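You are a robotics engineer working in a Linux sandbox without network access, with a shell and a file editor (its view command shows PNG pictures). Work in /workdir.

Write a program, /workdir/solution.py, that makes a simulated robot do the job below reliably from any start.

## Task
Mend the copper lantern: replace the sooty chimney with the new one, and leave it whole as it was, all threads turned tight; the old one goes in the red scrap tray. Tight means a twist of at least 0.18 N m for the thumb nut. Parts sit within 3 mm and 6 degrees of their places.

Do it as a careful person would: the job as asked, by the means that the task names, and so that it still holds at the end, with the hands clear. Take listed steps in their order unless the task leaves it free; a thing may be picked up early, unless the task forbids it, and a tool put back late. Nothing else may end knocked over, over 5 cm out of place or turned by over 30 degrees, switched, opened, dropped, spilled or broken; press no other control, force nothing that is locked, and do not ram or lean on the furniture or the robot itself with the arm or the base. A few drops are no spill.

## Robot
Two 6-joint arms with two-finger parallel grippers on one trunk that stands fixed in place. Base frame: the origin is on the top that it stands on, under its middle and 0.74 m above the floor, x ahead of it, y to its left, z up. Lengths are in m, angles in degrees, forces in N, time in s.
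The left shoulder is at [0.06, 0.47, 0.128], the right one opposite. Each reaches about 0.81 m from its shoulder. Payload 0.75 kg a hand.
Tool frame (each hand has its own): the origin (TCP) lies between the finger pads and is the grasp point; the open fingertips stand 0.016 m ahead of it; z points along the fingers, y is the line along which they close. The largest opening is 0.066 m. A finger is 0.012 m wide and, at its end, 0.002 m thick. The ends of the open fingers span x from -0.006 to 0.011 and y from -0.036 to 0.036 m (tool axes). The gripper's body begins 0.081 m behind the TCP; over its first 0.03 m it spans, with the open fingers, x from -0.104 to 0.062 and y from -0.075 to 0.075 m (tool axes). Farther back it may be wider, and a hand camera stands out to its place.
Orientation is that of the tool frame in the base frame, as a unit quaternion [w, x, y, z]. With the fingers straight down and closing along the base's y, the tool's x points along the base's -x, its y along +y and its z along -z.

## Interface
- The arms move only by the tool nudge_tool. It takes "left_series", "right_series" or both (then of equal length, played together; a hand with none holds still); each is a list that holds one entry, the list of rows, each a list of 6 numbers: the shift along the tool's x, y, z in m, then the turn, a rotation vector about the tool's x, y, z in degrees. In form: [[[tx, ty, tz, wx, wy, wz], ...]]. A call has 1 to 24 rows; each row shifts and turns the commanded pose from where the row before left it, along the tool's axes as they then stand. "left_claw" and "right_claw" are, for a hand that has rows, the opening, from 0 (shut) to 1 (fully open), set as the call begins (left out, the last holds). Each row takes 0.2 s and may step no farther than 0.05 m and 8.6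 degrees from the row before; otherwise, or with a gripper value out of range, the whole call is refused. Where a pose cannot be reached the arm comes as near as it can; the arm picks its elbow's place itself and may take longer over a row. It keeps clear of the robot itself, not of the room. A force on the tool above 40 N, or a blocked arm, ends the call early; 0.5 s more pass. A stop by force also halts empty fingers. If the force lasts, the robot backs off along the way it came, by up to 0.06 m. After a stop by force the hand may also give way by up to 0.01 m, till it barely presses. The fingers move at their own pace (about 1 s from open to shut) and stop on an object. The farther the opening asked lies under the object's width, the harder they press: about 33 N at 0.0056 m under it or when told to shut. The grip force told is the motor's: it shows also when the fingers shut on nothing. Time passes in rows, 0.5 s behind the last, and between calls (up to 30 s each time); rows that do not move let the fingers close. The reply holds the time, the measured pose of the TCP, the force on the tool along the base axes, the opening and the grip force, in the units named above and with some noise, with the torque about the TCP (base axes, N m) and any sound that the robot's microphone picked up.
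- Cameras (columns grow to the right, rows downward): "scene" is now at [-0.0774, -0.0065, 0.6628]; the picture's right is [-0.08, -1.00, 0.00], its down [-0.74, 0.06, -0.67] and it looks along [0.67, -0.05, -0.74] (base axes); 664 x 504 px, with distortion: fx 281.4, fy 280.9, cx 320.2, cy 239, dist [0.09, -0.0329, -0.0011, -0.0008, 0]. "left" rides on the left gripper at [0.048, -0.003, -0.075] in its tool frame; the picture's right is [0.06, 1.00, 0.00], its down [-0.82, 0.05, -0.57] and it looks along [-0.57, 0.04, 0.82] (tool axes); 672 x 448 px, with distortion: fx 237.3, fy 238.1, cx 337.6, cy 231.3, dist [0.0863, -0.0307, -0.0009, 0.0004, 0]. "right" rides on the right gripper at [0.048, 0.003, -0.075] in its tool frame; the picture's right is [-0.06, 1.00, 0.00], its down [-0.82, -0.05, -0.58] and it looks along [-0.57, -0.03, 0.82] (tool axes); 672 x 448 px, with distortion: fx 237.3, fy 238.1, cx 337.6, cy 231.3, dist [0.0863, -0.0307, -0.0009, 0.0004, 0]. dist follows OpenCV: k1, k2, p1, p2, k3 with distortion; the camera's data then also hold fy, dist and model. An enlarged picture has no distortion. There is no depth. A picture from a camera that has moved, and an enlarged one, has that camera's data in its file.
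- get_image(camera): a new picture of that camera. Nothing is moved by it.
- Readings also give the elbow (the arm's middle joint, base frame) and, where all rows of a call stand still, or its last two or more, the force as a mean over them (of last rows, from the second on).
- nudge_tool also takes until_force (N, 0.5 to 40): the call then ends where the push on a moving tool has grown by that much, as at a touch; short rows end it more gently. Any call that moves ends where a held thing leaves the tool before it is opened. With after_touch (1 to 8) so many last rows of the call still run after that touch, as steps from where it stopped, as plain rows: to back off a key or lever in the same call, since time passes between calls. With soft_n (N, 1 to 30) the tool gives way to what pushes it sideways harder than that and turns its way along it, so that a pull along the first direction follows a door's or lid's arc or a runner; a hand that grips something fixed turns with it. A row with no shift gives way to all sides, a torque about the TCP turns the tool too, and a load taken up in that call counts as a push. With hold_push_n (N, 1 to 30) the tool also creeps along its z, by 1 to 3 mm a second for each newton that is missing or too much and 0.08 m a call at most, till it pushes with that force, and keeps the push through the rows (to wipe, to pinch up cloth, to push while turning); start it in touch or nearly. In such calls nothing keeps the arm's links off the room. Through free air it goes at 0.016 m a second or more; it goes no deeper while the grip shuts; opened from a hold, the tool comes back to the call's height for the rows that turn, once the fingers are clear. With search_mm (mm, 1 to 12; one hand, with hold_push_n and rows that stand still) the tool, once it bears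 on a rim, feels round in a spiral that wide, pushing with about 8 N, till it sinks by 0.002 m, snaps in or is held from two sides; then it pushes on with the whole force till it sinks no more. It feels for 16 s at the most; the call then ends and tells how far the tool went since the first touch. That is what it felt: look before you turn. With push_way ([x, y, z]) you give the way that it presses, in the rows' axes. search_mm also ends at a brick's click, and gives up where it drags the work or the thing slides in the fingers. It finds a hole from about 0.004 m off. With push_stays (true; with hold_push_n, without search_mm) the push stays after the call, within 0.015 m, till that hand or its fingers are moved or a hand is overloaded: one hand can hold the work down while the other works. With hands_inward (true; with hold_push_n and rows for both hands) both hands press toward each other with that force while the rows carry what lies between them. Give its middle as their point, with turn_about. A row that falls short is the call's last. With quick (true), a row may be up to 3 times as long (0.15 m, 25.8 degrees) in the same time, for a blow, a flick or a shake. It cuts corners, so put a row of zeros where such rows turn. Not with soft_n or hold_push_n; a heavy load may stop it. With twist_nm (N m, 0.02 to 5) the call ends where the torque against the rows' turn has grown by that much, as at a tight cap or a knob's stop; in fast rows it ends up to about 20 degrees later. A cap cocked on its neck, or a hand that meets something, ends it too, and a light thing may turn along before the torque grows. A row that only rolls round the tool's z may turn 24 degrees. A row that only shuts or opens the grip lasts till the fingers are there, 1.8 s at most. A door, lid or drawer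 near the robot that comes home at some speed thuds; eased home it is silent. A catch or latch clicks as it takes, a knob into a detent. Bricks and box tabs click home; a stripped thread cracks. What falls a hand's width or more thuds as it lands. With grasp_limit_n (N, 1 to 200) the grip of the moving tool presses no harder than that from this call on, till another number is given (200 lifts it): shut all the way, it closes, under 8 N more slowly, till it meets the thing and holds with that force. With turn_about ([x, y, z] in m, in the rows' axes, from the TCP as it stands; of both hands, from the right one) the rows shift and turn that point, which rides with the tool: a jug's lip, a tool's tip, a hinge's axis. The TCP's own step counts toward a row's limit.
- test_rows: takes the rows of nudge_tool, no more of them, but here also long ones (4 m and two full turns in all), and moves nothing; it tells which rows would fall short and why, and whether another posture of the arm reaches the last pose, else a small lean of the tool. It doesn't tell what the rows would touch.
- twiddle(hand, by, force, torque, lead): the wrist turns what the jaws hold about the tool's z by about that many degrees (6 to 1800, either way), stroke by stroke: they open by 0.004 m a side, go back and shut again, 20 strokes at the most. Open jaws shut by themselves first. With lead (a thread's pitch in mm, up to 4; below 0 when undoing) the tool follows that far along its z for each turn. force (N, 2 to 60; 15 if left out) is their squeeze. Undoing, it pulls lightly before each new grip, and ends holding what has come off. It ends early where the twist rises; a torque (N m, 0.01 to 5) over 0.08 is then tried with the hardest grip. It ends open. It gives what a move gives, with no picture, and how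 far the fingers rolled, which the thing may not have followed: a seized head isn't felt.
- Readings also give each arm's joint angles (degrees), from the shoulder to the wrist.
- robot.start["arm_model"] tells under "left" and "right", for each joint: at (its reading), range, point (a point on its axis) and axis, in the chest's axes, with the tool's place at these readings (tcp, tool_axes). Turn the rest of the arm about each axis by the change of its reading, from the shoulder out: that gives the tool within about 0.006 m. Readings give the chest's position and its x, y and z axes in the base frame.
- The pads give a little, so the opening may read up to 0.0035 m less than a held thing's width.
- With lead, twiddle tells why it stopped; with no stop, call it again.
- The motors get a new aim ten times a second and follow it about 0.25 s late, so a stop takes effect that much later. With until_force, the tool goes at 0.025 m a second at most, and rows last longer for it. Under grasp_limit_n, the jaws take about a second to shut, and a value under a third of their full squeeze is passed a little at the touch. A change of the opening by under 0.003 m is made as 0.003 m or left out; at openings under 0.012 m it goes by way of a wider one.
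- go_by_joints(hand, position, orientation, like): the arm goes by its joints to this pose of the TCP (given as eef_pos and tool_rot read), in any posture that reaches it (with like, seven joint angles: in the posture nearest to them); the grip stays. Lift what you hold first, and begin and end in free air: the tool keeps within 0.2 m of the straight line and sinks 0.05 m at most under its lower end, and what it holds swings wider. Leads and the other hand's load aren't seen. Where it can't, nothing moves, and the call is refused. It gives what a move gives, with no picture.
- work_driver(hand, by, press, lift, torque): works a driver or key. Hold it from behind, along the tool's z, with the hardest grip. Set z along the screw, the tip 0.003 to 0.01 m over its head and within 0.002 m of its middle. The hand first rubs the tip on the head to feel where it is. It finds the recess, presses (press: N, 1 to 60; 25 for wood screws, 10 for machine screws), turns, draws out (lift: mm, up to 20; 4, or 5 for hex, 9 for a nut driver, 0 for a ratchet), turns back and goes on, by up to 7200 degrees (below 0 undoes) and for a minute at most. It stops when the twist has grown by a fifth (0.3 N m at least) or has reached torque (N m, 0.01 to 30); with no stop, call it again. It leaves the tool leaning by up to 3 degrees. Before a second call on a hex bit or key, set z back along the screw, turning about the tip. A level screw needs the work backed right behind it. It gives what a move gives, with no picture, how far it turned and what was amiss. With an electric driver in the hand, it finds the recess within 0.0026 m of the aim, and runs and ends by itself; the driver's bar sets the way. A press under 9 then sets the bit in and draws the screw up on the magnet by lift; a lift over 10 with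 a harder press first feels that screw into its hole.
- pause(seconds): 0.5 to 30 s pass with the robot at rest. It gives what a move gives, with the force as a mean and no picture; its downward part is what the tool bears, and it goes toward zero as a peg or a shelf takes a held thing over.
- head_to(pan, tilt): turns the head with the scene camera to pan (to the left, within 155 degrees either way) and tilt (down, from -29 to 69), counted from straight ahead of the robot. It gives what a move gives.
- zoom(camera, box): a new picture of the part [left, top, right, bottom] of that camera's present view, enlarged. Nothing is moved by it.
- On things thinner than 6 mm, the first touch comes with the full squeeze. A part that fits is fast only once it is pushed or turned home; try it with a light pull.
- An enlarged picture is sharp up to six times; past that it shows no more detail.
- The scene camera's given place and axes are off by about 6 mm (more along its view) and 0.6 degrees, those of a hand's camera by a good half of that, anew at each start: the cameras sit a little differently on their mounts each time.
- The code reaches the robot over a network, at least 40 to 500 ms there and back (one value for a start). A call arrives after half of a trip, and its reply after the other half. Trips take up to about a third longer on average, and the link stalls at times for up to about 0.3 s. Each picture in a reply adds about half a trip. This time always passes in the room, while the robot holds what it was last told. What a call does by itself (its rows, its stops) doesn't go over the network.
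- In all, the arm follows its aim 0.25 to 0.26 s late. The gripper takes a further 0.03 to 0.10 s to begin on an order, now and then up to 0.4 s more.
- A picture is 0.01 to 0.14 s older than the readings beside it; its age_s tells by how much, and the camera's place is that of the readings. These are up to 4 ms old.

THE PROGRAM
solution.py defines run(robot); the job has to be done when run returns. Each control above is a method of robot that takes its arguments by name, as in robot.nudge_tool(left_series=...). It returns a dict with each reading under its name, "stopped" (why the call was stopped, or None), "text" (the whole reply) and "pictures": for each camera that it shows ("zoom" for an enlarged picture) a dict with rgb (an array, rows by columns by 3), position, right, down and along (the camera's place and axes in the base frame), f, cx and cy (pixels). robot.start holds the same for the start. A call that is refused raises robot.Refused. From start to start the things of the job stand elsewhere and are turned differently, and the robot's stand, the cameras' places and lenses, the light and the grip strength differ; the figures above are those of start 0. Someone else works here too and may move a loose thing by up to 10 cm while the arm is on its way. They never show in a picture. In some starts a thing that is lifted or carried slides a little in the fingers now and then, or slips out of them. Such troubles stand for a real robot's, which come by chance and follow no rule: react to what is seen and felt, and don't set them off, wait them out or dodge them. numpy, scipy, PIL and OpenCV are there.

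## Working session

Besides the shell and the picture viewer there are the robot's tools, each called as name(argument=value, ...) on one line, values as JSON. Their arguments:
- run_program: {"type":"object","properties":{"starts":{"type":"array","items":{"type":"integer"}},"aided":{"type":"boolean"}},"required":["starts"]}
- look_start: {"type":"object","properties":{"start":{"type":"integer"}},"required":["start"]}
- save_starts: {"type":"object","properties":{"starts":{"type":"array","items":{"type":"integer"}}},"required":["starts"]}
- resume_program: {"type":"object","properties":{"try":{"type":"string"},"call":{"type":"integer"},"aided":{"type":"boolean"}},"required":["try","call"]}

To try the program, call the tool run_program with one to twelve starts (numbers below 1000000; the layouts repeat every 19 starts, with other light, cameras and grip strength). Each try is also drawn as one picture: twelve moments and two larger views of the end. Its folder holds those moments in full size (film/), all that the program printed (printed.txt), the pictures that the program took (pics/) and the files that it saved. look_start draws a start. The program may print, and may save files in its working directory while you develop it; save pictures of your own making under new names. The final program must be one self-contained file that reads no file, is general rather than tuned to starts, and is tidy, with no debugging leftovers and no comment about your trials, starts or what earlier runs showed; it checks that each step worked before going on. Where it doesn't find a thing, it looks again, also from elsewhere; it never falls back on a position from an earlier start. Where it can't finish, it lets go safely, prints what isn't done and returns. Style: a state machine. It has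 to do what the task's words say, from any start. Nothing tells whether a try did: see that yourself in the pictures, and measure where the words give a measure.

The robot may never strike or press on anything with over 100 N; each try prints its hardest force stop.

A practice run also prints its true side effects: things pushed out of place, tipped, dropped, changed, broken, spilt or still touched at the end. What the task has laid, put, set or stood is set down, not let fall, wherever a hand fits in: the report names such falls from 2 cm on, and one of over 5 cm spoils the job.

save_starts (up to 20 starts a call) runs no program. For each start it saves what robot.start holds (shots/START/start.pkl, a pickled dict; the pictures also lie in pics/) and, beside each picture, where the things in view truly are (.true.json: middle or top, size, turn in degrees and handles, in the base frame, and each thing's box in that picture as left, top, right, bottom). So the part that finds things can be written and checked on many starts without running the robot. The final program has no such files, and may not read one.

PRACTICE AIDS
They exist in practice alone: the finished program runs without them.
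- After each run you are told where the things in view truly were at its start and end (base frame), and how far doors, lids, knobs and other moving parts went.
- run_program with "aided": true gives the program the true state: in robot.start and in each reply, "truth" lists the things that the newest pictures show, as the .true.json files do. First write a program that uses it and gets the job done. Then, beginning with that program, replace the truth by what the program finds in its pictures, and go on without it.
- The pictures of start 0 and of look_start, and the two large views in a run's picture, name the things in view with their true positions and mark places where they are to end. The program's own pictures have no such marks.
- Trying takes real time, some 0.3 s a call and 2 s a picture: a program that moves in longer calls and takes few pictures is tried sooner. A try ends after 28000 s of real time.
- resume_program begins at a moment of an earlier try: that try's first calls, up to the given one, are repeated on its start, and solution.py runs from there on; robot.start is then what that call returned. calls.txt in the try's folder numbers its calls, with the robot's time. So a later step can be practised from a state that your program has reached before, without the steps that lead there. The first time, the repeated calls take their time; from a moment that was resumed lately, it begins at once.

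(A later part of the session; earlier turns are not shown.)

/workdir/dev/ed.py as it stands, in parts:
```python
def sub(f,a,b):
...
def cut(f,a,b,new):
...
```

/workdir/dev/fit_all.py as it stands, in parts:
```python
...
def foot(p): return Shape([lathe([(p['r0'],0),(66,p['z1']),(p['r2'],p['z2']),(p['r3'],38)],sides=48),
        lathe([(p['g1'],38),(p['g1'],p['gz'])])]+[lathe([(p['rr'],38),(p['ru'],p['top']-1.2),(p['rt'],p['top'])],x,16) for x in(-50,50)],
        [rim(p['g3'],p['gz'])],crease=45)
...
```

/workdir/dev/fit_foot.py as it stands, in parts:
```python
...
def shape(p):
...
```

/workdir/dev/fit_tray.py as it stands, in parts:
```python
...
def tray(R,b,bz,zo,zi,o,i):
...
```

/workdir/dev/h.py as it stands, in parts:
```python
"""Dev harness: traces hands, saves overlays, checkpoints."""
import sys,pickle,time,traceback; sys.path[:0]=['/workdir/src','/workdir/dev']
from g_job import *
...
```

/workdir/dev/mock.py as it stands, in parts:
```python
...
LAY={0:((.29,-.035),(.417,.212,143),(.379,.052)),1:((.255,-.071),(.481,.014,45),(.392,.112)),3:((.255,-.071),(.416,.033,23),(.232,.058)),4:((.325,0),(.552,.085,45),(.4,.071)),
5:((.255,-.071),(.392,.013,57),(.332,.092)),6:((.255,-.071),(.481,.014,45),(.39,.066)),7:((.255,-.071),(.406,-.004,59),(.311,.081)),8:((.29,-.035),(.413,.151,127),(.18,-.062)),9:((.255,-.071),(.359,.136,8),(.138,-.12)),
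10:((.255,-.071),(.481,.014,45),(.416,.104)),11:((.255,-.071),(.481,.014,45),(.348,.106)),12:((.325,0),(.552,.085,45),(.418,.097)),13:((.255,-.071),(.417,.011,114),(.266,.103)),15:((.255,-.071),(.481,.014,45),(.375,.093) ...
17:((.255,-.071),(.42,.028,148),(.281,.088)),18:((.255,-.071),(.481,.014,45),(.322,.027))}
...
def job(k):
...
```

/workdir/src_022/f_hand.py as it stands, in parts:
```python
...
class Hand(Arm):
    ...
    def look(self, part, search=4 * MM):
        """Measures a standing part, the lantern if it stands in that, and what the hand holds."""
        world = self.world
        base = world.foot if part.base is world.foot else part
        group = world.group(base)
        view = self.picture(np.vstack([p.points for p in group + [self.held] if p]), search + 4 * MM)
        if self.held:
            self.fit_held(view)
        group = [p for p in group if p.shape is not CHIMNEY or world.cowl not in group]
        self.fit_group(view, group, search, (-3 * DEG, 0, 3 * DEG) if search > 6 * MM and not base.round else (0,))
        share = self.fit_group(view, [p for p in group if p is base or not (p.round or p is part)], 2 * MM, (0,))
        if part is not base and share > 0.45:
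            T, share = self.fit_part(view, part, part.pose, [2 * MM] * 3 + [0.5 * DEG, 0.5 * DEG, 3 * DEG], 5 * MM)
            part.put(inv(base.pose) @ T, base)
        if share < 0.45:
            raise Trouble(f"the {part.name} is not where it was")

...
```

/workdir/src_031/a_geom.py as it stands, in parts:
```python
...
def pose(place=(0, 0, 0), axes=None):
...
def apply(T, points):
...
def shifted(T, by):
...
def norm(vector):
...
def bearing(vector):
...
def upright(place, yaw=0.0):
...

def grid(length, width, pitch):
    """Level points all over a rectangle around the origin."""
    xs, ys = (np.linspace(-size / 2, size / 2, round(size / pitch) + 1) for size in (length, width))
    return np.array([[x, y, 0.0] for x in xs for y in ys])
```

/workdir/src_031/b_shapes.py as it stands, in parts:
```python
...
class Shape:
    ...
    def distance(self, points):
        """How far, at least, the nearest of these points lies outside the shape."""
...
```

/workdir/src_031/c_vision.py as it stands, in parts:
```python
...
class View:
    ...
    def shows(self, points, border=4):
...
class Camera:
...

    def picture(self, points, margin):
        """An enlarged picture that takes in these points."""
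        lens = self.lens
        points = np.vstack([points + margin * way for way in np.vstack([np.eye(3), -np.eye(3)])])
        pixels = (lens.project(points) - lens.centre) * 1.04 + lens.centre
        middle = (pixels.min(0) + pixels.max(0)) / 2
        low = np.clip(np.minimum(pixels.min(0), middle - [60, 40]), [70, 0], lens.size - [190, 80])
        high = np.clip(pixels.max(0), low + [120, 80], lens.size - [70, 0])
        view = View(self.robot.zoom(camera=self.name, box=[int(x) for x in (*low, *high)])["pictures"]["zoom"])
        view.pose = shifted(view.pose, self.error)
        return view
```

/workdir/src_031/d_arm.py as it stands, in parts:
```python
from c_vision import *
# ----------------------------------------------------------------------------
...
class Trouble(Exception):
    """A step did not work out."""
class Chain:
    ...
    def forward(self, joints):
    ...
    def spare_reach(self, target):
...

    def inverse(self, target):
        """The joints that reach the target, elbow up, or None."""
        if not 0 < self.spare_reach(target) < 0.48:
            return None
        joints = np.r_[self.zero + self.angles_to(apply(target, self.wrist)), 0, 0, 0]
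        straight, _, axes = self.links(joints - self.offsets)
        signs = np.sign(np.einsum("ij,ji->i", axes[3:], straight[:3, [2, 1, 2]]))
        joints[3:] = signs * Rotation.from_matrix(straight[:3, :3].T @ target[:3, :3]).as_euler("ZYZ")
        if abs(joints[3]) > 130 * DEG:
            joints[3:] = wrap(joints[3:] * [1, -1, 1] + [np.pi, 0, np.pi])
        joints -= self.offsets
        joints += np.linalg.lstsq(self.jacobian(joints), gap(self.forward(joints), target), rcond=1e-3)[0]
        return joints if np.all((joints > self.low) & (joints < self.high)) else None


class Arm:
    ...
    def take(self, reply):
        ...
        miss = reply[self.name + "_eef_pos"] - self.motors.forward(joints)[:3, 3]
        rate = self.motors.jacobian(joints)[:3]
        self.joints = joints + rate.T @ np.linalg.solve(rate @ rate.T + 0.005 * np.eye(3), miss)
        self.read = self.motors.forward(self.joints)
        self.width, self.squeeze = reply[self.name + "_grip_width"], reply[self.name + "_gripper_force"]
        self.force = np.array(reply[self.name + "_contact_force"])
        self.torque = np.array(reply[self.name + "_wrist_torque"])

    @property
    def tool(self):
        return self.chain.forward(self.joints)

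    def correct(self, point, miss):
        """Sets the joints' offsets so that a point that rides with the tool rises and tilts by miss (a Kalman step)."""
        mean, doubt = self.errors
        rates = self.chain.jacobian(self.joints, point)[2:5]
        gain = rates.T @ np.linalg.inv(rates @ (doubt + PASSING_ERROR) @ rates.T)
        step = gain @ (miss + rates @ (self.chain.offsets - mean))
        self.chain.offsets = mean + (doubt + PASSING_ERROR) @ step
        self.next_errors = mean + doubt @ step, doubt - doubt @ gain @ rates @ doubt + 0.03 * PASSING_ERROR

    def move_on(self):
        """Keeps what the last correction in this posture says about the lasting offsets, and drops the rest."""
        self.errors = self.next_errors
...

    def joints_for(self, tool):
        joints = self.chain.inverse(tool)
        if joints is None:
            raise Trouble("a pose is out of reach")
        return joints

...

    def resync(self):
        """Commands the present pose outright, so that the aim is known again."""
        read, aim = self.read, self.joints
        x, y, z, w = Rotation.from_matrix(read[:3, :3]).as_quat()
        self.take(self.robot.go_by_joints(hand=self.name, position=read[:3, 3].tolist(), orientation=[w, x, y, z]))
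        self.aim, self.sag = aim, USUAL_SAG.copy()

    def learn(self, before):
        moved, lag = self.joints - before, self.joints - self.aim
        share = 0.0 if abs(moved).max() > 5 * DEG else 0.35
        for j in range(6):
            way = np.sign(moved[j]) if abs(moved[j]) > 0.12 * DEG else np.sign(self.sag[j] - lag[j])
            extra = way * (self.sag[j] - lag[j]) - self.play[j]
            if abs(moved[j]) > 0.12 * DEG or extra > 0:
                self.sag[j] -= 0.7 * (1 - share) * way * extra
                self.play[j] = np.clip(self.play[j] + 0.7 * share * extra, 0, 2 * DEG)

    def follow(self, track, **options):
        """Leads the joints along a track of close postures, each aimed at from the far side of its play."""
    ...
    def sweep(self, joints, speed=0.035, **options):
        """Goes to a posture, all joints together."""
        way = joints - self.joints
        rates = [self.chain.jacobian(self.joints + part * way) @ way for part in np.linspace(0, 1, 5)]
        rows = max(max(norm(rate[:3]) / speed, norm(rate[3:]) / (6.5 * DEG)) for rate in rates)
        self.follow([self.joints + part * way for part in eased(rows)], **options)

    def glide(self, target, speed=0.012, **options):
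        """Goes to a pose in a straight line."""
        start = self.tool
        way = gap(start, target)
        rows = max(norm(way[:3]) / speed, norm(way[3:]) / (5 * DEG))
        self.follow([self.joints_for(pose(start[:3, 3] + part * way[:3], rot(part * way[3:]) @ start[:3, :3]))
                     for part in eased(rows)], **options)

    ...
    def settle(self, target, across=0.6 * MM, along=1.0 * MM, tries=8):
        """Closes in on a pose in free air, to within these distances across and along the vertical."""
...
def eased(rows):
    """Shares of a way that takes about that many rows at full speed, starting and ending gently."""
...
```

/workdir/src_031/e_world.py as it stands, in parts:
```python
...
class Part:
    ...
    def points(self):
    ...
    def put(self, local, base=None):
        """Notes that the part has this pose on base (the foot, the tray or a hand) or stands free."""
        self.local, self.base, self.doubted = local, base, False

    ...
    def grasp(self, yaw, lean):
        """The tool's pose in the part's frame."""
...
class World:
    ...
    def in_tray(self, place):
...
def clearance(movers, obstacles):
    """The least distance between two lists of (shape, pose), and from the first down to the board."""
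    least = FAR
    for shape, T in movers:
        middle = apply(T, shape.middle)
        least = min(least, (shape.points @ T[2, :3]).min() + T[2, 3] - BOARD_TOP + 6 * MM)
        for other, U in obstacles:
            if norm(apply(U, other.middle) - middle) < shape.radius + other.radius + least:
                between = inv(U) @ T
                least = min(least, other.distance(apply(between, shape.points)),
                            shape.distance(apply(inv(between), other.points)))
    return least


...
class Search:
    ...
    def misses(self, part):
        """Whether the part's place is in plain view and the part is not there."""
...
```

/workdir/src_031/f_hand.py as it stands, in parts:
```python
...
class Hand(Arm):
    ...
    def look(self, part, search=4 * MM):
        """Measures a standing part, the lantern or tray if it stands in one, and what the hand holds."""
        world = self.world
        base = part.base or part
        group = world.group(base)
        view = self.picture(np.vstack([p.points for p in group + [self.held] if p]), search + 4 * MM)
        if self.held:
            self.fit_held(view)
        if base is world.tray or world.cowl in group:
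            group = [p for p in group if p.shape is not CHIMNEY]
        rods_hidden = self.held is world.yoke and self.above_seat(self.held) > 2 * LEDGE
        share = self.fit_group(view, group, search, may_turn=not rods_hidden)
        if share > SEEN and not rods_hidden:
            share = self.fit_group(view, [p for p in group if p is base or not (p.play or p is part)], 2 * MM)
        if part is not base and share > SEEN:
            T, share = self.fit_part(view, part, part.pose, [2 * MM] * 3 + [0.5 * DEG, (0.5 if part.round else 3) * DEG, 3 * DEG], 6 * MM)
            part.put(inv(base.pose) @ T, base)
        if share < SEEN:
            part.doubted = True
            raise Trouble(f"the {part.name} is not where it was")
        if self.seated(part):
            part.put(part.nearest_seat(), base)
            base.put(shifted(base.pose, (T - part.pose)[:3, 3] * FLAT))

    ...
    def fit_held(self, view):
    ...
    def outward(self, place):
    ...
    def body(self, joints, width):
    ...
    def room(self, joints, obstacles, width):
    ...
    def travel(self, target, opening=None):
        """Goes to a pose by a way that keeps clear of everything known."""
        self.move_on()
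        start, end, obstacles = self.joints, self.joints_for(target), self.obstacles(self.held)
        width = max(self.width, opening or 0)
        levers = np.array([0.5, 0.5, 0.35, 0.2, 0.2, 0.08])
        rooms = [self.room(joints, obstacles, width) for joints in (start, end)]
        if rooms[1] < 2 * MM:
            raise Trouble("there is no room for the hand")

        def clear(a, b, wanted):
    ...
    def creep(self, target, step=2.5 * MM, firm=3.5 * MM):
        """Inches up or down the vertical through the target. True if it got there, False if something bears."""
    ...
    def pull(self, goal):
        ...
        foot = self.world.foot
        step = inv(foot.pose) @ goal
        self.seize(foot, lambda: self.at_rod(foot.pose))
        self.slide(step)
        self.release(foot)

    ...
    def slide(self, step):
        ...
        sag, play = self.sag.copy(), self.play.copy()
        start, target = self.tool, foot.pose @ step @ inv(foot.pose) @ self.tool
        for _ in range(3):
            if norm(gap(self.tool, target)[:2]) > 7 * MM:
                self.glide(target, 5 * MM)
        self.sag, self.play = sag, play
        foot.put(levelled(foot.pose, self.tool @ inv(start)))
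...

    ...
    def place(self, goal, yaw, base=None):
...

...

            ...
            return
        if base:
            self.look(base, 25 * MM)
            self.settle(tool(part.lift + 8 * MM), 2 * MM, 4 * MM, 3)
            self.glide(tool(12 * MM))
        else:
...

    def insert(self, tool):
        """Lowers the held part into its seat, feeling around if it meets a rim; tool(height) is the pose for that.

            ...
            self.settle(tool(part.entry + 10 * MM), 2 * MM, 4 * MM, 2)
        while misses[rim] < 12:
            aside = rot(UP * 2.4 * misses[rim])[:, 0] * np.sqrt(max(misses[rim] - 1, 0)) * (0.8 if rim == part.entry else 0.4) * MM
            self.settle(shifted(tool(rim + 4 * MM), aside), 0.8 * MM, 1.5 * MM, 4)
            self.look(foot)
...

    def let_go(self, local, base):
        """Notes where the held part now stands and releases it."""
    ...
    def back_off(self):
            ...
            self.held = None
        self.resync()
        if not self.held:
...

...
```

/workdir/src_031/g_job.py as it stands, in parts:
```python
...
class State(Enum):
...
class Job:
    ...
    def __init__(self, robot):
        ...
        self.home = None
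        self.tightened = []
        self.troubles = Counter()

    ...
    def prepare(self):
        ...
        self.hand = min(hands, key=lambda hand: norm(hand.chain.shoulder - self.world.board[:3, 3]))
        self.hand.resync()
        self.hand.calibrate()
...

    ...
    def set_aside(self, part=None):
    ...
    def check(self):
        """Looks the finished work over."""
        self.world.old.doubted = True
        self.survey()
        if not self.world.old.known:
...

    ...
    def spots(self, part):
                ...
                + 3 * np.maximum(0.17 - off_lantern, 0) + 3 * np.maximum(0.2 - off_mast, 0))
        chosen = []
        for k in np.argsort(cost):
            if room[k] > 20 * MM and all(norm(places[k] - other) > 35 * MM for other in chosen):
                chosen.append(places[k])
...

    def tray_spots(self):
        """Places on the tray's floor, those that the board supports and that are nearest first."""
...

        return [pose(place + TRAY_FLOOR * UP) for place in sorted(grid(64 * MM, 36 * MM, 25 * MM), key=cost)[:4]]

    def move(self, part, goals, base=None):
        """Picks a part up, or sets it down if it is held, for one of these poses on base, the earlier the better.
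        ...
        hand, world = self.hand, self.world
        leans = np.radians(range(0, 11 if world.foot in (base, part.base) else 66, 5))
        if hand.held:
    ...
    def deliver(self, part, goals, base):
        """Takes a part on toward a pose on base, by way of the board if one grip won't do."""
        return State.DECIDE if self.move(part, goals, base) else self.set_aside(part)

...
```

```bash
cd /workdir && cp -r src src_031 && cat dev/ed.py && cat > /tmp/e1.py <<'E'
import sys; sys.path[:0]=['/workdir/dev']
from ed import *
sub('d_arm','''    def inverse(self, target):
        """The joints that reach the target, elbow up, or None."""''','''    def inverse(self, target, like=None):
        """The joints that reach the target with the elbow up, and with the wrist bent the same way as in like; or None."""''')
sub('d_arm','''        if abs(joints[3]) > 130 * DEG:''','''        if abs(joints[3]) > 110 * DEG if like is None else like[4] < 0:''')
sub('d_arm','''    def joints_for(self, tool):
        joints = self.chain.inverse(tool)
''','''    def joints_for(self, tool, near=True):
        joints = self.chain.inverse(tool, self.joints if near else None)
''')
cut('d_arm','''    def resync(self):''','''    def learn(self, before):''','''    def jump(self, joints):
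        """Commands a posture that is close by outright, so that the aim is known whatever it was."""
        read = self.motors.forward(joints)
        x, y, z, w = Rotation.from_matrix(read[:3, :3]).as_quat()
        self.take(self.robot.go_by_joints(hand=self.name, position=read[:3, 3].tolist(), orientation=[w, x, y, z],
                                          like=np.insert(joints / DEG, 2, 0).tolist()))
        self.aim, self.sag = joints, USUAL_SAG.copy()

''')
sub('d_arm','''        """Goes to a posture, all joints together."""
        way = joints - self.joints
''','''        """Goes to a posture, all joints together. Rows cannot lead through a straight wrist, so it jumps past that."""
        start, way = self.joints, joints - self.joints
        if start[4] * joints[4] < 0:
            before, after = np.clip((abs(start[4]) + np.array([-8, 8]) * DEG) / abs(way[4]), 0, 1)
            self.sweep(start + before * way, speed, **options)
            self.jump(start + after * way)
            way = joints - self.joints
''')
sub('f_hand','self.resync()','self.jump(self.joints)')
sub('g_job','self.hand.resync()','self.hand.jump(self.hand.joints)')
sub('f_hand','self.joints, self.joints_for(target), self.obstacles','self.joints, self.joints_for(target, near=False), self.obstacles')
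sub('f_hand','''        start, target = self.tool, foot.pose @ step @ inv(foot.pose) @ self.tool
        for _ in range(3):
            if norm(gap(self.tool, target)[:2]) > 7 * MM:
                self.glide(target, 5 * MM)
''','''        start, target = self.tool, foot.pose @ step @ inv(foot.pose) @ self.tool
        for share in (0.1, 0.2, 0.35, 0.55, 0.8, 1, 1):
            if norm(gap(self.tool, target)[:2]) > 5 * MM:
                self.glide(between(start, target, share), 5 * MM)
''')
sub('d_arm','''        self.follow([self.joints_for(pose(start[:3, 3] + part * way[:3], rot(part * way[3:]) @ start[:3, :3]))
                     for part in eased(rows)], **options)''','''        self.follow([self.joints_for(between(start, target, share)) for share in eased(rows)], **options)''')
sub('a_geom','''def grid(length''','''def between(start, end, share):
    way = share * gap(start, end)
    return pose(start[:3, 3] + way[:3], rot(way[3:]) @ start[:3, :3])


def grid(length''')
sub('e_world','''                between = inv(U) @ T
                least = min(least, other.distance(apply(between, shape.points)),
                            shape.distance(apply(inv(between), other.points)))''','''                least = min(least, other.distance(apply(inv(U) @ T, shape.points)),
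                            shape.distance(apply(inv(T) @ U, other.points)))''')
sub('f_hand','''        step = inv(foot.pose) @ goal
        touch = upright''','''        way = gap(np.eye(4), inv(foot.pose) @ goal)
        step = upright(way[:3], np.clip(way[5], -10 * DEG, 10 * DEG))
        touch = upright''')
sub('f_hand','''        while misses[rim] < 12:
            aside = rot(UP * 2.4 * misses[rim])[:, 0] * np.sqrt(max(misses[rim] - 1, 0)) * (0.8 if rim == part.entry else 0.4) * MM
''','''        while misses[rim] < 14:
            radius = np.sqrt(max(misses[rim] - 0.5, 0)) * (1.2 if rim == part.entry else 0.5) * MM
            aside = foot.pose[:3, :3] @ (rot(UP * 2.4 * misses[rim])[:, 0] * [radius, 0.55 * radius, 0])
''')
E
python /tmp/e1.py; grep -n "tray" src/*.py | grep -v '"""' | cut -c1-170
```

```text
def sub(f,a,b):
    f='/workdir/'+f; s=open(f).read(); assert s.count(a)==1,(f,a,s.count(a)); open(f,'w').write(s.replace(a,b))
def cut(f,a,b,new):
    f='/workdir/'+f; s=open(f).read(); i=s.index(a); j=s.index(b,i) if b else len(s); open(f,'w').write(s[:i]+new+s[j:])
src/e_world.py:73:        self.tray = Part("scrap tray", TRAY, RED, round_=False)
src/e_world.py:81:        self.parts = [self.foot, self.tray, self.new, self.old, self.globe, self.cowl, self.yoke] + self.nuts
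src/e_world.py:98:        return BOARD_TOP + TRAY_FLOOR if self.in_tray(place) else BOARD_TOP * (self.inset(place) > -10 * MM)
src/e_world.py:100:    def in_tray(self, place):
src/e_world.py:101:        return self.tray.known and np.all(abs(apply(inv(self.tray.pose), place)[:2]) < TRAY.points.max(0)[:2] - 8 * MM)
src/f_hand.py:55:        if base is world.tray or world.cowl in group:
src/f_hand.py:76:        if group[0] is self.world.tray:
src/g_job.py:75:        strays = [part for part in sought if part.entry and (not part.known or part.base is foot)]
src/g_job.py:82:            for part in strays:
src/g_job.py:91:        if world.old.known and world.old.base is None and world.in_tray(apply(world.old.pose, CHIMNEY.middle)):
src/g_job.py:92:            world.old.put(inv(world.tray.pose) @ world.old.pose, world.tray)
src/g_job.py:115:        if world.old.known and world.old.base is not world.tray:
src/g_job.py:129:        far = unit(max(((p.pose[:3, 3] - hand.chain.shoulder) * FLAT for p in (world.new, world.tray)), key=norm))
src/g_job.py:171:        return self.deliver(self.world.old, self.tray_spots(), self.world.tray)
src/g_job.py:249:        left += ["the sooty chimney is not in the tray"] * (world.old.base is not world.tray)
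src/g_job.py:332:    def tray_spots(self):
src/g_job.py:334:        tray = self.world.tray.pose
src/g_job.py:337:            place = apply(tray, place)Traceback (most recent call last):
  File "/tmp/e1.py", line 3, in <module>
    sub('d_arm','''    def inverse(self, target):
    ~~~^^^^^^^^^^^^^^^^^^^^^^^^^^^^^^^^^^^^^^^^^^
            """The joints that reach the target, elbow up, or None."""''','''    def inverse(self, target, like=None):
            ^^^^^^^^^^^^^^^^^^^^^^^^^^^^^^^^^^^^^^^^^^^^^^^^^^^^^^^^^^^^^^^^^^^^^^^^^^^^^^^^^^^^^^^^^^^^^^^^^^^^^^^^^^
            """The joints that reach the target with the elbow up, and with the wrist bent the same way as in like; or None."""''')
            ^^^^^^^^^^^^^^^^^^^^^^^^^^^^^^^^^^^^^^^^^^^^^^^^^^^^^^^^^^^^^^^^^^^^^^^^^^^^^^^^^^^^^^^^^^^^^^^^^^^^^^^^^^^^^^^^^^^^^^^
  File "/workdir/dev/ed.py", line 2, in sub
    f='/workdir/'+f; s=open(f).read(); assert s.count(a)==1,(f,a,s.count(a)); open(f,'w').write(s.replace(a,b))
                       ~~~~^^^
FileNotFoundError: [Errno 2] No such file or directory: '/workdir/d_arm'
```

```bash
cd /workdir && cat > dev/ed.py <<'E'
def path(f): return '/workdir/'+(f if '.' in f else f'src/{f}.py')
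def sub(f,a,b):
    f=path(f); s=open(f).read(); assert s.count(a)==1,(f,a,s.count(a)); open(f,'w').write(s.replace(a,b))
def cut(f,a,b,new):
    f=path(f); s=open(f).read(); i=s.index(a); j=s.index(b,i) if b else len(s); open(f,'w').write(s[:i]+new+s[j:])
E
python /tmp/e1.py 2>&1 | tail -1; cat dev/mock.py dev/mk.py
```

```text
"""Kinematic mock: no pictures; the world model is taken as true. Tests planning and control flow."""
import sys,pickle,time; sys.path[:0]=['/workdir/src','/workdir/dev']
import h
from h import *
LAY={0:((.29,-.035),(.417,.212,143),(.379,.052)),1:((.255,-.071),(.481,.014,45),(.392,.112)),3:((.255,-.071),(.416,.033,23),(.232,.058)),4:((.325,0),(.552,.085,45),(.4,.071)),
5:((.255,-.071),(.392,.013,57),(.332,.092)),6:((.255,-.071),(.481,.014,45),(.39,.066)),7:((.255,-.071),(.406,-.004,59),(.311,.081)),8:((.29,-.035),(.413,.151,127),(.18,-.062)),9:((.255,-.071),(.359,.136,8),(.138,-.12)),
10:((.255,-.071),(.481,.014,45),(.416,.104)),11:((.255,-.071),(.481,.014,45),(.348,.106)),12:((.325,0),(.552,.085,45),(.418,.097)),13:((.255,-.071),(.417,.011,114),(.266,.103)),15:((.255,-.071),(.481,.014,45),(.375,.093)),
17:((.255,-.071),(.42,.028,148),(.281,.088)),18:((.255,-.071),(.481,.014,45),(.322,.027))}
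class Mock:
    class Refused(Exception): pass
    def __init__(s): s.start=pickle.load(open('/workdir/shots/7/start.pkl','rb')); s.n=0
    def __getattr__(s,n): return lambda **k:dict(s.start,stopped=None,text='')
def send(A,aims,opening=None,**o):
    P=[A.motors.forward(j) for j in [A.aim]+list(aims)]
    for a,b in zip(P,P[1:]):
        d=inv(a)@b; r=rotvec(d)/DEG
        assert norm(d[:3,3])<.05 and (norm(r)<8.6 or (norm(r[:2])<.05 and abs(r[2])<24)),(d[:3,3],r)
    A.aim=aims[-1]; e=A.aim+USUAL_SAG-A.joints; j=A.joints+np.sign(e)*np.maximum(abs(e)-np.radians([.3,.55,.3,.1,.1,.3]),0); r=A.chain.forward(j); W=A.world; A.robot.n+=1
    if A.held:
        p=A.held; T=r@p.local; z=.01
        if p is not W.foot and norm((inv(W.foot.pose@p.seat)@T)[:2,3])<.004: z=.01+p.seat[2,3]+(THREAD if p.shape is NUT else 0)
        if apply(T,p.shape.points)[:,2].min()<z-.001 and r[2,3]<A.read[2,3]: j,r=A.joints,A.read
    A.joints,A.read=j,r; A.torque=np.zeros(3)
    if opening: A.width=opening
def shut(A,p,f): A.width=p.width
tn=Hand.turn_nut
def turn_nut(A,nut,a,firm=False):
    tn(A,nut,a,firm); A.torque[2]=.5*(A.above_seat(nut)<1e-5); return A.torque[2]
Arm.send=send; Hand.shut=shut; Hand.turn_nut=turn_nut; Arm.resync=Hand.calibrate=Hand.look=Hand.fit_held=Hand.picture=lambda *a,**k:1
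Hand.fit_part=lambda A,v,p,*a:(p.pose,1)
import g_job
def job(k):
    f,t,n=LAY[k]; F=upright([*f,.01],45*DEG); g_job.find_board=lambda v:F@pose([0,-.04,0]); J=Job(Mock()); W=J.world
    T={W.foot:F,W.tray:upright([*t[:2],.01],t[2]*DEG),W.new:upright([*n,.01])}
    class Se:
        def __init__(s,*a): pass
        def misses(s,p): T.update({q:q.pose for q in W.parts if q.known}); return False
        def find(s,p,*a): p.put(T[p]); return True
    sv=J.survey
    def survey(): T.update({q:q.pose for q in W.parts if q.known}); return sv()
    J.survey=survey
    g_job.Search=Se; return J
import sys; sys.path[:0]=['/workdir/dev']
from mock import *
import io
for k in ([int(x) for x in sys.argv[1:]] or LAY):
    J=job(k); so=sys.stdout; sys.stdout=b=io.StringIO(); t=time.time(); e=''
    try: J.run()
    except Exception: e=traceback.format_exc()[-700:]
    sys.stdout=so; L=b.getvalue().split('\n')
    if len(sys.argv)>1: print('\n'.join(l for l in L if l and l[0] not in ' ='))
    print(k,'calls',J.robot.n,'moves',sum(l.startswith('PICK') for l in L),'leans',[l.split()[-1] for l in L if l.startswith('PICK') and not l.endswith(' 0')],'cpu',round(time.time()-t),e,*[l for l in L if l.startswith(('Trouble','Not'))])
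```

```bash
cd /workdir && cat > /tmp/e2.py <<'E'
import sys; sys.path[:0]=['/workdir/dev']
from ed import *
sub('e_world','(the foot, the tray or a hand)','(the foot or a hand)')
sub('e_world','''TRAY.points.max(0)[:2] - 8 * MM)
''','''TRAY.points.max(0)[:2] - 8 * MM)

    @property
    def scrapped(self):
        return self.old.known and self.old.base is None and self.in_tray(apply(self.old.pose, CHIMNEY.middle))
''')
sub('f_hand','the lantern or tray if it stands in one','the lantern if it stands in that')
sub('f_hand','if base is world.tray or world.cowl in group:','if world.cowl in group:')
sub('f_hand','''        if base:
            self.look(base, 25 * MM)
''','''        if base:
            if self.lens.shows(base.points).mean() > 0.75:
                self.look(base, 25 * MM)
''')
sub('f_hand','''    def picture(self, points, margin):
        self.camera.lens.pose = self.tool @ self.mount
        view = self.camera.picture(points, margin)
''','''    @property
    def lens(self):
        self.camera.lens.pose = self.tool @ self.mount
        return self.camera.lens

    def picture(self, points, margin):
        view = self.camera.picture(points, margin, self.lens)
''')
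sub('c_vision','''    def picture(self, points, margin):
        """An enlarged picture that takes in these points."""
        lens = self.lens
''','''    def picture(self, points, margin, lens=None):
        """An enlarged picture that takes in these points."""
        lens = lens or self.lens
''')
cut('f_hand','''        if base:
            if self.lens''','''    def insert(self''','''        if base and self.lens.shows(base.points).mean() > 0.75:
            self.look(base, 25 * MM)
        else:
            self.fit_held(self.picture(part.points, 10 * MM))
        if base:
            self.settle(tool(part.lift + 8 * MM), 4 * MM, 7 * MM, 2)
            self.glide(tool(12 * MM))
        if self.creep(tool(-14 * MM)) or self.tool[2, 3] > tool(12 * MM)[2, 3]:
            raise Trouble(f"the {part.name} does not touch down where it should")
        floor = (base.pose @ goal if base else goal)[2, 3]
        self.let_go(upright([*part.pose[:2, 3], floor], bearing(part.pose[:3, 0])), None)

''')
sub('g_job','''        if world.old.known and world.old.base is None and world.in_tray(apply(world.old.pose, CHIMNEY.middle)):
            world.old.put(inv(world.tray.pose) @ world.old.pose, world.tray)
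''','')
sub('g_job','''        if world.old.known and world.old.base is not world.tray:
''','''        if world.old.base is world.foot or (world.old.known and not world.scrapped and part is not world.new):
''')
sub('g_job','(world.old.base is not world.tray)','(not world.scrapped)')
sub('g_job','''        self.world.old.doubted = True
''','')
sub('g_job','grid(64 * MM, 36 * MM, 25 * MM), key=cost)[:4]','grid(46 * MM, 20 * MM, 22 * MM), key=cost)[:4]')
sub('g_job','''        chosen = []
        for k in np.argsort(cost):
            if room[k] > 20 * MM and all(norm(places[k] - other) > 35 * MM for other in chosen):''','''        chosen = []
        for k in np.argsort(cost):
            if room[k] > 20 * MM and all(norm(places[k] - other) > 35 * MM for other in chosen + self.awkward):''')
sub('g_job','''        return State.DECIDE if self.move(part, goals, base) else self.set_aside(part)''','''        if self.move(part, goals, base):
            return State.DECIDE
        if part.base is None:
            self.awkward.append(part.pose[:3, 3])
        return self.set_aside(part)''')
sub('g_job','''        self.tightened = []
''','''        self.tightened, self.awkward = [], []
''')
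sub('dev/mock.py','Arm.resync=Hand.calibrate','Arm.jump=jump; Hand.calibrate')
sub('dev/mock.py','def shut(A,p,f)','''def jump(A,j):
    if norm(j-A.joints)>1e-6: print('JUMP',(A.joints/DEG).round(),(j/DEG).round())
    A.aim=j; A.sag=USUAL_SAG.copy(); A.joints=j+USUAL_SAG*.5; A.read=A.chain.forward(A.joints)
def shut(A,p,f)''')
sub('dev/mock.py','''    P=[A.motors''','''    for a,b in zip([A.aim]+list(aims),aims): assert abs(a-b).max()<30*DEG,(a/DEG,b/DEG)
    if min(abs(a[4]) for a in aims)<6*DEG: print('STRAIGHT',(aims[-1]/DEG).round())
    P=[A.motors''')
E
python /tmp/e2.py 2>&1 | tail -1; (python dev/mk.py 0 4 > /tmp/m1 & python dev/mk.py 8 12 > /tmp/m2; wait); cat /tmp/m1 /tmp/m2 | grep -vE "nut|UNSCREW|RUN_|TIGHT|yoke|cowl|globe" | tr -s ' ' | cut -c1-200
```

```text
SLIDE [290. -35. 10.] to [240. -70. 10.]
JUMP [ 65. -9. 118. 8. 8. -7.] [ 65. -13. 131. 10. -8. -8.]
JUMP [ 46. -21. 145. -11. -8. 8.] [ 40. -21. 138. -9. 8. 7.]
PICK sooty chimney [240. -70. 48.] yaw 9 lean 0
PLACE sooty chimney [ 175. -196. 10.] None yaw 40
PICK new chimney [379. 52. 10.] yaw 1 lean 25
PLACE new chimney [ 248. -311. 10.] None yaw 60
PICK new chimney [ 247. -311. 10.] yaw -20 lean 0
PLACE new chimney [ 0. 0. 38.] lantern yaw 9
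PICK sooty chimney [ 175. -196. 10.] yaw 40 lean 0
PLACE sooty chimney [ 248. -311. 10.] None yaw -20
PICK sooty chimney [ 248. -311. 10.] yaw -20 lean 0
PLACE sooty chimney [ 39. -166. 10.] None yaw 0
PICK sooty chimney [ 39. -166. 10.] yaw 0 lean 0
PLACE sooty chimney [ 280. -195. 10.] None yaw 0
PICK sooty chimney [ 280. -195. 10.] yaw 0 lean 0
PLACE sooty chimney [ 312. -163. 10.] None yaw 0
PICK sooty chimney [ 312. -163. 10.] yaw 0 lean 0
PLACE sooty chimney [ 143. -228. 10.] None yaw 30
PICK sooty chimney [ 143. -228. 10.] yaw 30 lean 0
PLACE sooty chimney [ 217. -196. 10.] None yaw 0
PICK sooty chimney [ 217. -196. 10.] yaw 0 lean 0
PLACE sooty chimney [ 216. -343. 10.] None yaw -70
PICK sooty chimney [ 216. -343. 10.] yaw -70 lean 0
PLACE sooty chimney [ 155. -154. 10.] None yaw 120
PICK sooty chimney [ 155. -154. 10.] yaw 120 lean 0
PLACE sooty chimney [ 333. -121. 10.] None yaw 0
PICK sooty chimney [ 333. -121. 10.] yaw 0 lean 0
PLACE sooty chimney [355. -79. 10.] None yaw -30
PICK sooty chimney [355. -79. 10.] yaw -30 lean 0
PLACE sooty chimney [134. -70. 10.] None yaw 30
PICK sooty chimney [134. -70. 10.] yaw 30 lean 0
PLACE sooty chimney [397. -36. 10.] None yaw 0
PICK sooty chimney [397. -36. 10.] yaw 10 lean 15
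PLACE sooty chimney [439. -57. 10.] None yaw 0
PICK sooty chimney [439. -57. 10.] yaw 0 lean 10
PLACE sooty chimney [366. -5. 10.] None yaw -10
PICK sooty chimney [366. -5. 10.] yaw -10 lean 10
PLACE sooty chimney [481. -77. 10.] None yaw 0
PICK sooty chimney [481. -78. 10.] yaw 0 lean 20
PLACE sooty chimney [440. -15. 10.] None yaw 0
PICK sooty chimney [439. -15. 10.] yaw 0 lean 15
PLACE sooty chimney [346. 37. 10.] None yaw 10
PICK sooty chimney [345. 37. 10.] yaw 10 lean 15
PLACE sooty chimney [272. 68. 10.] None yaw 0
PICK sooty chimney [272. 67. 10.] yaw 0 lean 15
PLACE sooty chimney [408. 16. 10.] None yaw 0
PICK sooty chimney [408. 16. 10.] yaw 0 lean 25
PLACE sooty chimney [481. -35. 10.] None yaw 0
PICK sooty chimney [481. -36. 10.] yaw 0 lean 20
PLACE sooty chimney [314. 68. 10.] None yaw -20
PICK sooty chimney [314. 68. 10.] yaw -20 lean 20
PLACE sooty chimney [241. 36. 10.] None yaw -70
PICK sooty chimney [240. 36. 10.] yaw 10 lean 0
PLACE sooty chimney [324. -5. 10.] None yaw -60
PICK sooty chimney [324. -6. 10.] yaw -60 lean 0
PLACE sooty chimney [293. 26. 10.] None yaw 40
PICK sooty chimney [293. 26. 10.] yaw -80 lean 55
PLACE sooty chimney [357. 89. 10.] None yaw 40
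PICK sooty chimney [356. 89. 10.] yaw 10 lean 30
PLACE sooty chimney [315. 110. 10.] None yaw -10
PICK sooty chimney [315. 110. 10.] yaw -10 lean 30
PLACE sooty chimney [523. -35. 10.] None yaw 0
PICK sooty chimney [523. -35. 10.] yaw 0 lean 35
PLACE sooty chimney [482. 7. 10.] None yaw 0
PICK sooty chimney [482. 7. 10.] yaw 0 lean 35
PLACE sooty chimney [451. 38. 10.] None yaw 0
PICK sooty chimney [450. 38. 10.] yaw 0 lean 35
PLACE sooty chimney [419. 69. 10.] None yaw 0
PICK sooty chimney [419. 69. 10.] yaw 0 lean 40
SLIDE [325. 0. 10.] to [260. -80. 10.]
JUMP [ 63. -2. 132. 3. 8. -1.] [ 63. -2. 140. 3. -8. -1.]
JUMP [ 56. -18. 147. 13. -8. -7.] [ 49. -18. 139. 11. 8. -6.]
PICK sooty chimney [260. -80. 48.] yaw 12 lean 0
PLACE sooty chimney [ 283. -276. 10.] None yaw 0
PICK new chimney [400. 71. 10.] yaw 12 lean 30
PLACE new chimney [116. -88. 10.] None yaw 0
PICK new chimney [116. -89. 10.] yaw 0 lean 0
PLACE new chimney [ 0. 0. 38.] lantern yaw 12
PICK sooty chimney [ 283. -276. 10.] yaw 60 lean 55
PLACE sooty chimney [-23. -10. 4.] scrap tray yaw -3
SLIDE [260. -80. 10.] to [325. 0. 10.]
JUMP [ 83. -26. 151. -21. 8. 39.] [ 82. -18. 153. 4. -8. 16.]
JUMP [ 51. 2. 134. 12. -8. -8.] [ 44. -1. 128. 10. 8. -7.]
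The lantern is mended.
4 calls 596 moves 14 leans ['30', '55'] cpu 103 
SLIDE [290. -35. 10.] to [270. -95. 10.]
JUMP [ 65. -6. 131. 4. 8. -2.] [ 65. -6. 139. 4. -8. -2.]
JUMP [ 29. -6. 140. -18. -8. 5.] [ 25. -8. 133. -15. 8. 5.]
PICK sooty chimney [270. -95. 48.] yaw 14 lean 0
PLACE sooty chimney [ 354. -205. 10.] None yaw 0
PICK new chimney [180. -62. 10.] yaw 6 lean 0
PLACE new chimney [ 0. 0. 38.] lantern yaw 14
PICK sooty chimney [ 354. -205. 10.] yaw 60 lean 45
PLACE sooty chimney [-23. 10. 4.] scrap tray yaw 18
SLIDE [270. -95. 10.] to [290. -35. 10.]
JUMP [ 41. -25. 143. -3. 8. -12.] [ 42. -18. 148. -18. -8. 1.]
JUMP [ 46. -6. 137. -45. -8. 33.] [ 40. -8. 130. -39. 8. 29.]
The lantern is mended.
8 calls 571 moves 13 leans ['45'] cpu 105 
SLIDE [325. 0. 10.] to [260. -80. 10.]
JUMP [ 63. -2. 132. 3. 8. -1.] [ 63. -2. 140. 3. -8. -1.]
JUMP [ 56. -18. 147. 13. -8. -7.] [ 49. -18. 139. 11. 8. -6.]
PICK sooty chimney [260. -80. 48.] yaw 12 lean 0
PLACE sooty chimney [ 283. -276. 10.] None yaw 0
PICK new chimney [418. 97. 10.] yaw 2 lean 35
PLACE new chimney [116. -88. 10.] None yaw 0
PICK new chimney [116. -89. 10.] yaw 0 lean 0
PLACE new chimney [ 0. 0. 38.] lantern yaw 12
PICK sooty chimney [ 283. -276. 10.] yaw 60 lean 55
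PLACE sooty chimney [-23. -10. 4.] scrap tray yaw -3
SLIDE [260. -80. 10.] to [325. 0. 10.]
JUMP [ 83. -26. 151. -21. 8. 39.] [ 82. -18. 153. 4. -8. 16.]
JUMP [ 51. 2. 134. 12. -8. -8.] [ 44. -1. 128. 10. 8. -7.]
The lantern is mended.
12 calls 596 moves 14 leans ['35', '55'] cpu 103 
```

```bash
cd /workdir && cat > /tmp/t5.py <<'E'
import sys; sys.path[:0]=['/workdir/dev']
from mock import *
J=job(0); W=J.world; H=J.hand; f,t,n=LAY[0]
W.board=upright([*f,.01],45*DEG)@pose([0,-.04,0]); W.tray.put(upright([*t[:2],.01],t[2]*DEG)); W.foot.put(upright([.24,-.07,.01],45*DEG))
p=W.old
for g in (J.tray_spots()[0],pose([-.032,.018,.004])):
  place=W.tray.pose@g; print(g[:2,3]/MM)
  for lean in (50,55,60,65,70,75):
    out=[]
    for dy in (-20,-10,0,10,20):
        yaw=H.outward(place)-bearing(place[:3,0])+dy*DEG
        tool=place@p.grasp(yaw,lean*DEG); T=shifted(tool,6*MM*UP); j=H.chain.inverse(T)
        if j is None: out.append('-'); continue
        b=H.body(j,p.opening)
        out.append(f"{H.chain.spare_reach(T)/MM:.0f}/{clearance(b,[(TRAY,W.tray.pose)])/MM:.0f}/{clearance(b,[(FOOT,W.foot.pose)])/MM:.0f}/{j[4]/DEG:.0f}")
    print(lean,*out,sep='   ')
E
python /tmp/t5.py
```

```text
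[-23.  10.]
50   -   -   -   -   -
55   -   10/28/-9/34   13/29/-4/30   10/30/6/34   -
60   10/30/-11/35   20/29/-17/24   24/30/-6/19   20/30/4/24   10/29/16/35
65   18/30/-13/29   29/30/-23/17   33/30/-6/10   29/30/-2/17   18/29/17/29
70   25/28/-16/26   37/28/-24/13   40/30/-6/1   36/30/0/13   25/28/24/26
75   30/24/-21/26   42/26/-23/-14   46/26/-6/-7   42/26/14/-14   30/24/30/26
[-32.  18.]
50   -   7/28/-5/41   10/28/3/38   7/28/12/41   -
55   9/28/-7/40   19/28/-13/30   22/29/0/26   19/28/9/30   9/29/22/40
60   19/29/-16/32   29/29/-15/21   33/29/-1/17   29/28/6/21   19/29/20/32
65   27/30/-20/27   38/30/-24/15   42/29/-1/7   38/30/2/15   27/29/25/27
70   34/28/-22/25   46/30/-25/13   49/30/-1/-1   46/30/8/13   34/29/32/25
75   39/26/-21/26   51/26/-24/-15   55/26/-1/-9   51/26/16/-15   39/26/31/26
```

```bash
cd /workdir && sed -i 's/else 66, 5))/else 76, 5))/' src/g_job.py && (python dev/mk.py 0 > /tmp/m1 & python dev/mk.py 1 9 > /tmp/m2; wait); cat /tmp/m1 /tmp/m2 | grep -vE "nut|UNSCREW|RUN_|TIGHT|yoke|cowl|globe|JUMP" | tr -s ' ' | cut -c1-200 | head -50
```

```text
SLIDE [290. -35. 10.] to [240. -70. 10.]
PICK sooty chimney [240. -70. 48.] yaw 9 lean 0
PLACE sooty chimney [ 175. -196. 10.] None yaw 40
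PICK new chimney [379. 52. 10.] yaw 1 lean 25
PLACE new chimney [ 248. -311. 10.] None yaw 60
PICK new chimney [ 247. -311. 10.] yaw -20 lean 0
PLACE new chimney [ 0. 0. 38.] lantern yaw 9
PICK sooty chimney [ 175. -196. 10.] yaw 120 lean 70
PLACE sooty chimney [-23. 10. 4.] scrap tray yaw 22
SLIDE [240. -70. 10.] to [290. -35. 10.]
The lantern is mended.
0 calls 592 moves 14 leans ['25', '70'] cpu 119 
PICK sooty chimney [255. -71. 48.] yaw 11 lean 0
PLACE sooty chimney [ 172. -221. 10.] None yaw -30
PICK new chimney [392. 112. 10.] yaw 0 lean 35
PLACE new chimney [ 4. -202. 10.] None yaw -60
PICK new chimney [ 4. -202. 10.] yaw 0 lean 0
PLACE new chimney [ 0. 0. 38.] lantern yaw 11
PICK sooty chimney [ 172. -221. 10.] yaw -40 lean 25
PLACE sooty chimney [-23. -10. 4.] scrap tray yaw -3
The lantern is mended.
1 calls 559 moves 14 leans ['35', '25'] cpu 97 
PICK sooty chimney [255. -71. 48.] yaw 11 lean 0
PLACE sooty chimney [ 403. -156. 10.] None yaw 0
PICK new chimney [ 138. -120. 10.] yaw -27 lean 0
PLACE new chimney [ 0. 0. 38.] lantern yaw 11
PICK sooty chimney [ 403. -156. 10.] yaw 0 lean 35
PLACE sooty chimney [-23. -10. 4.] scrap tray yaw -7
The lantern is mended.
9 calls 537 moves 13 leans ['35'] cpu 91 
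```

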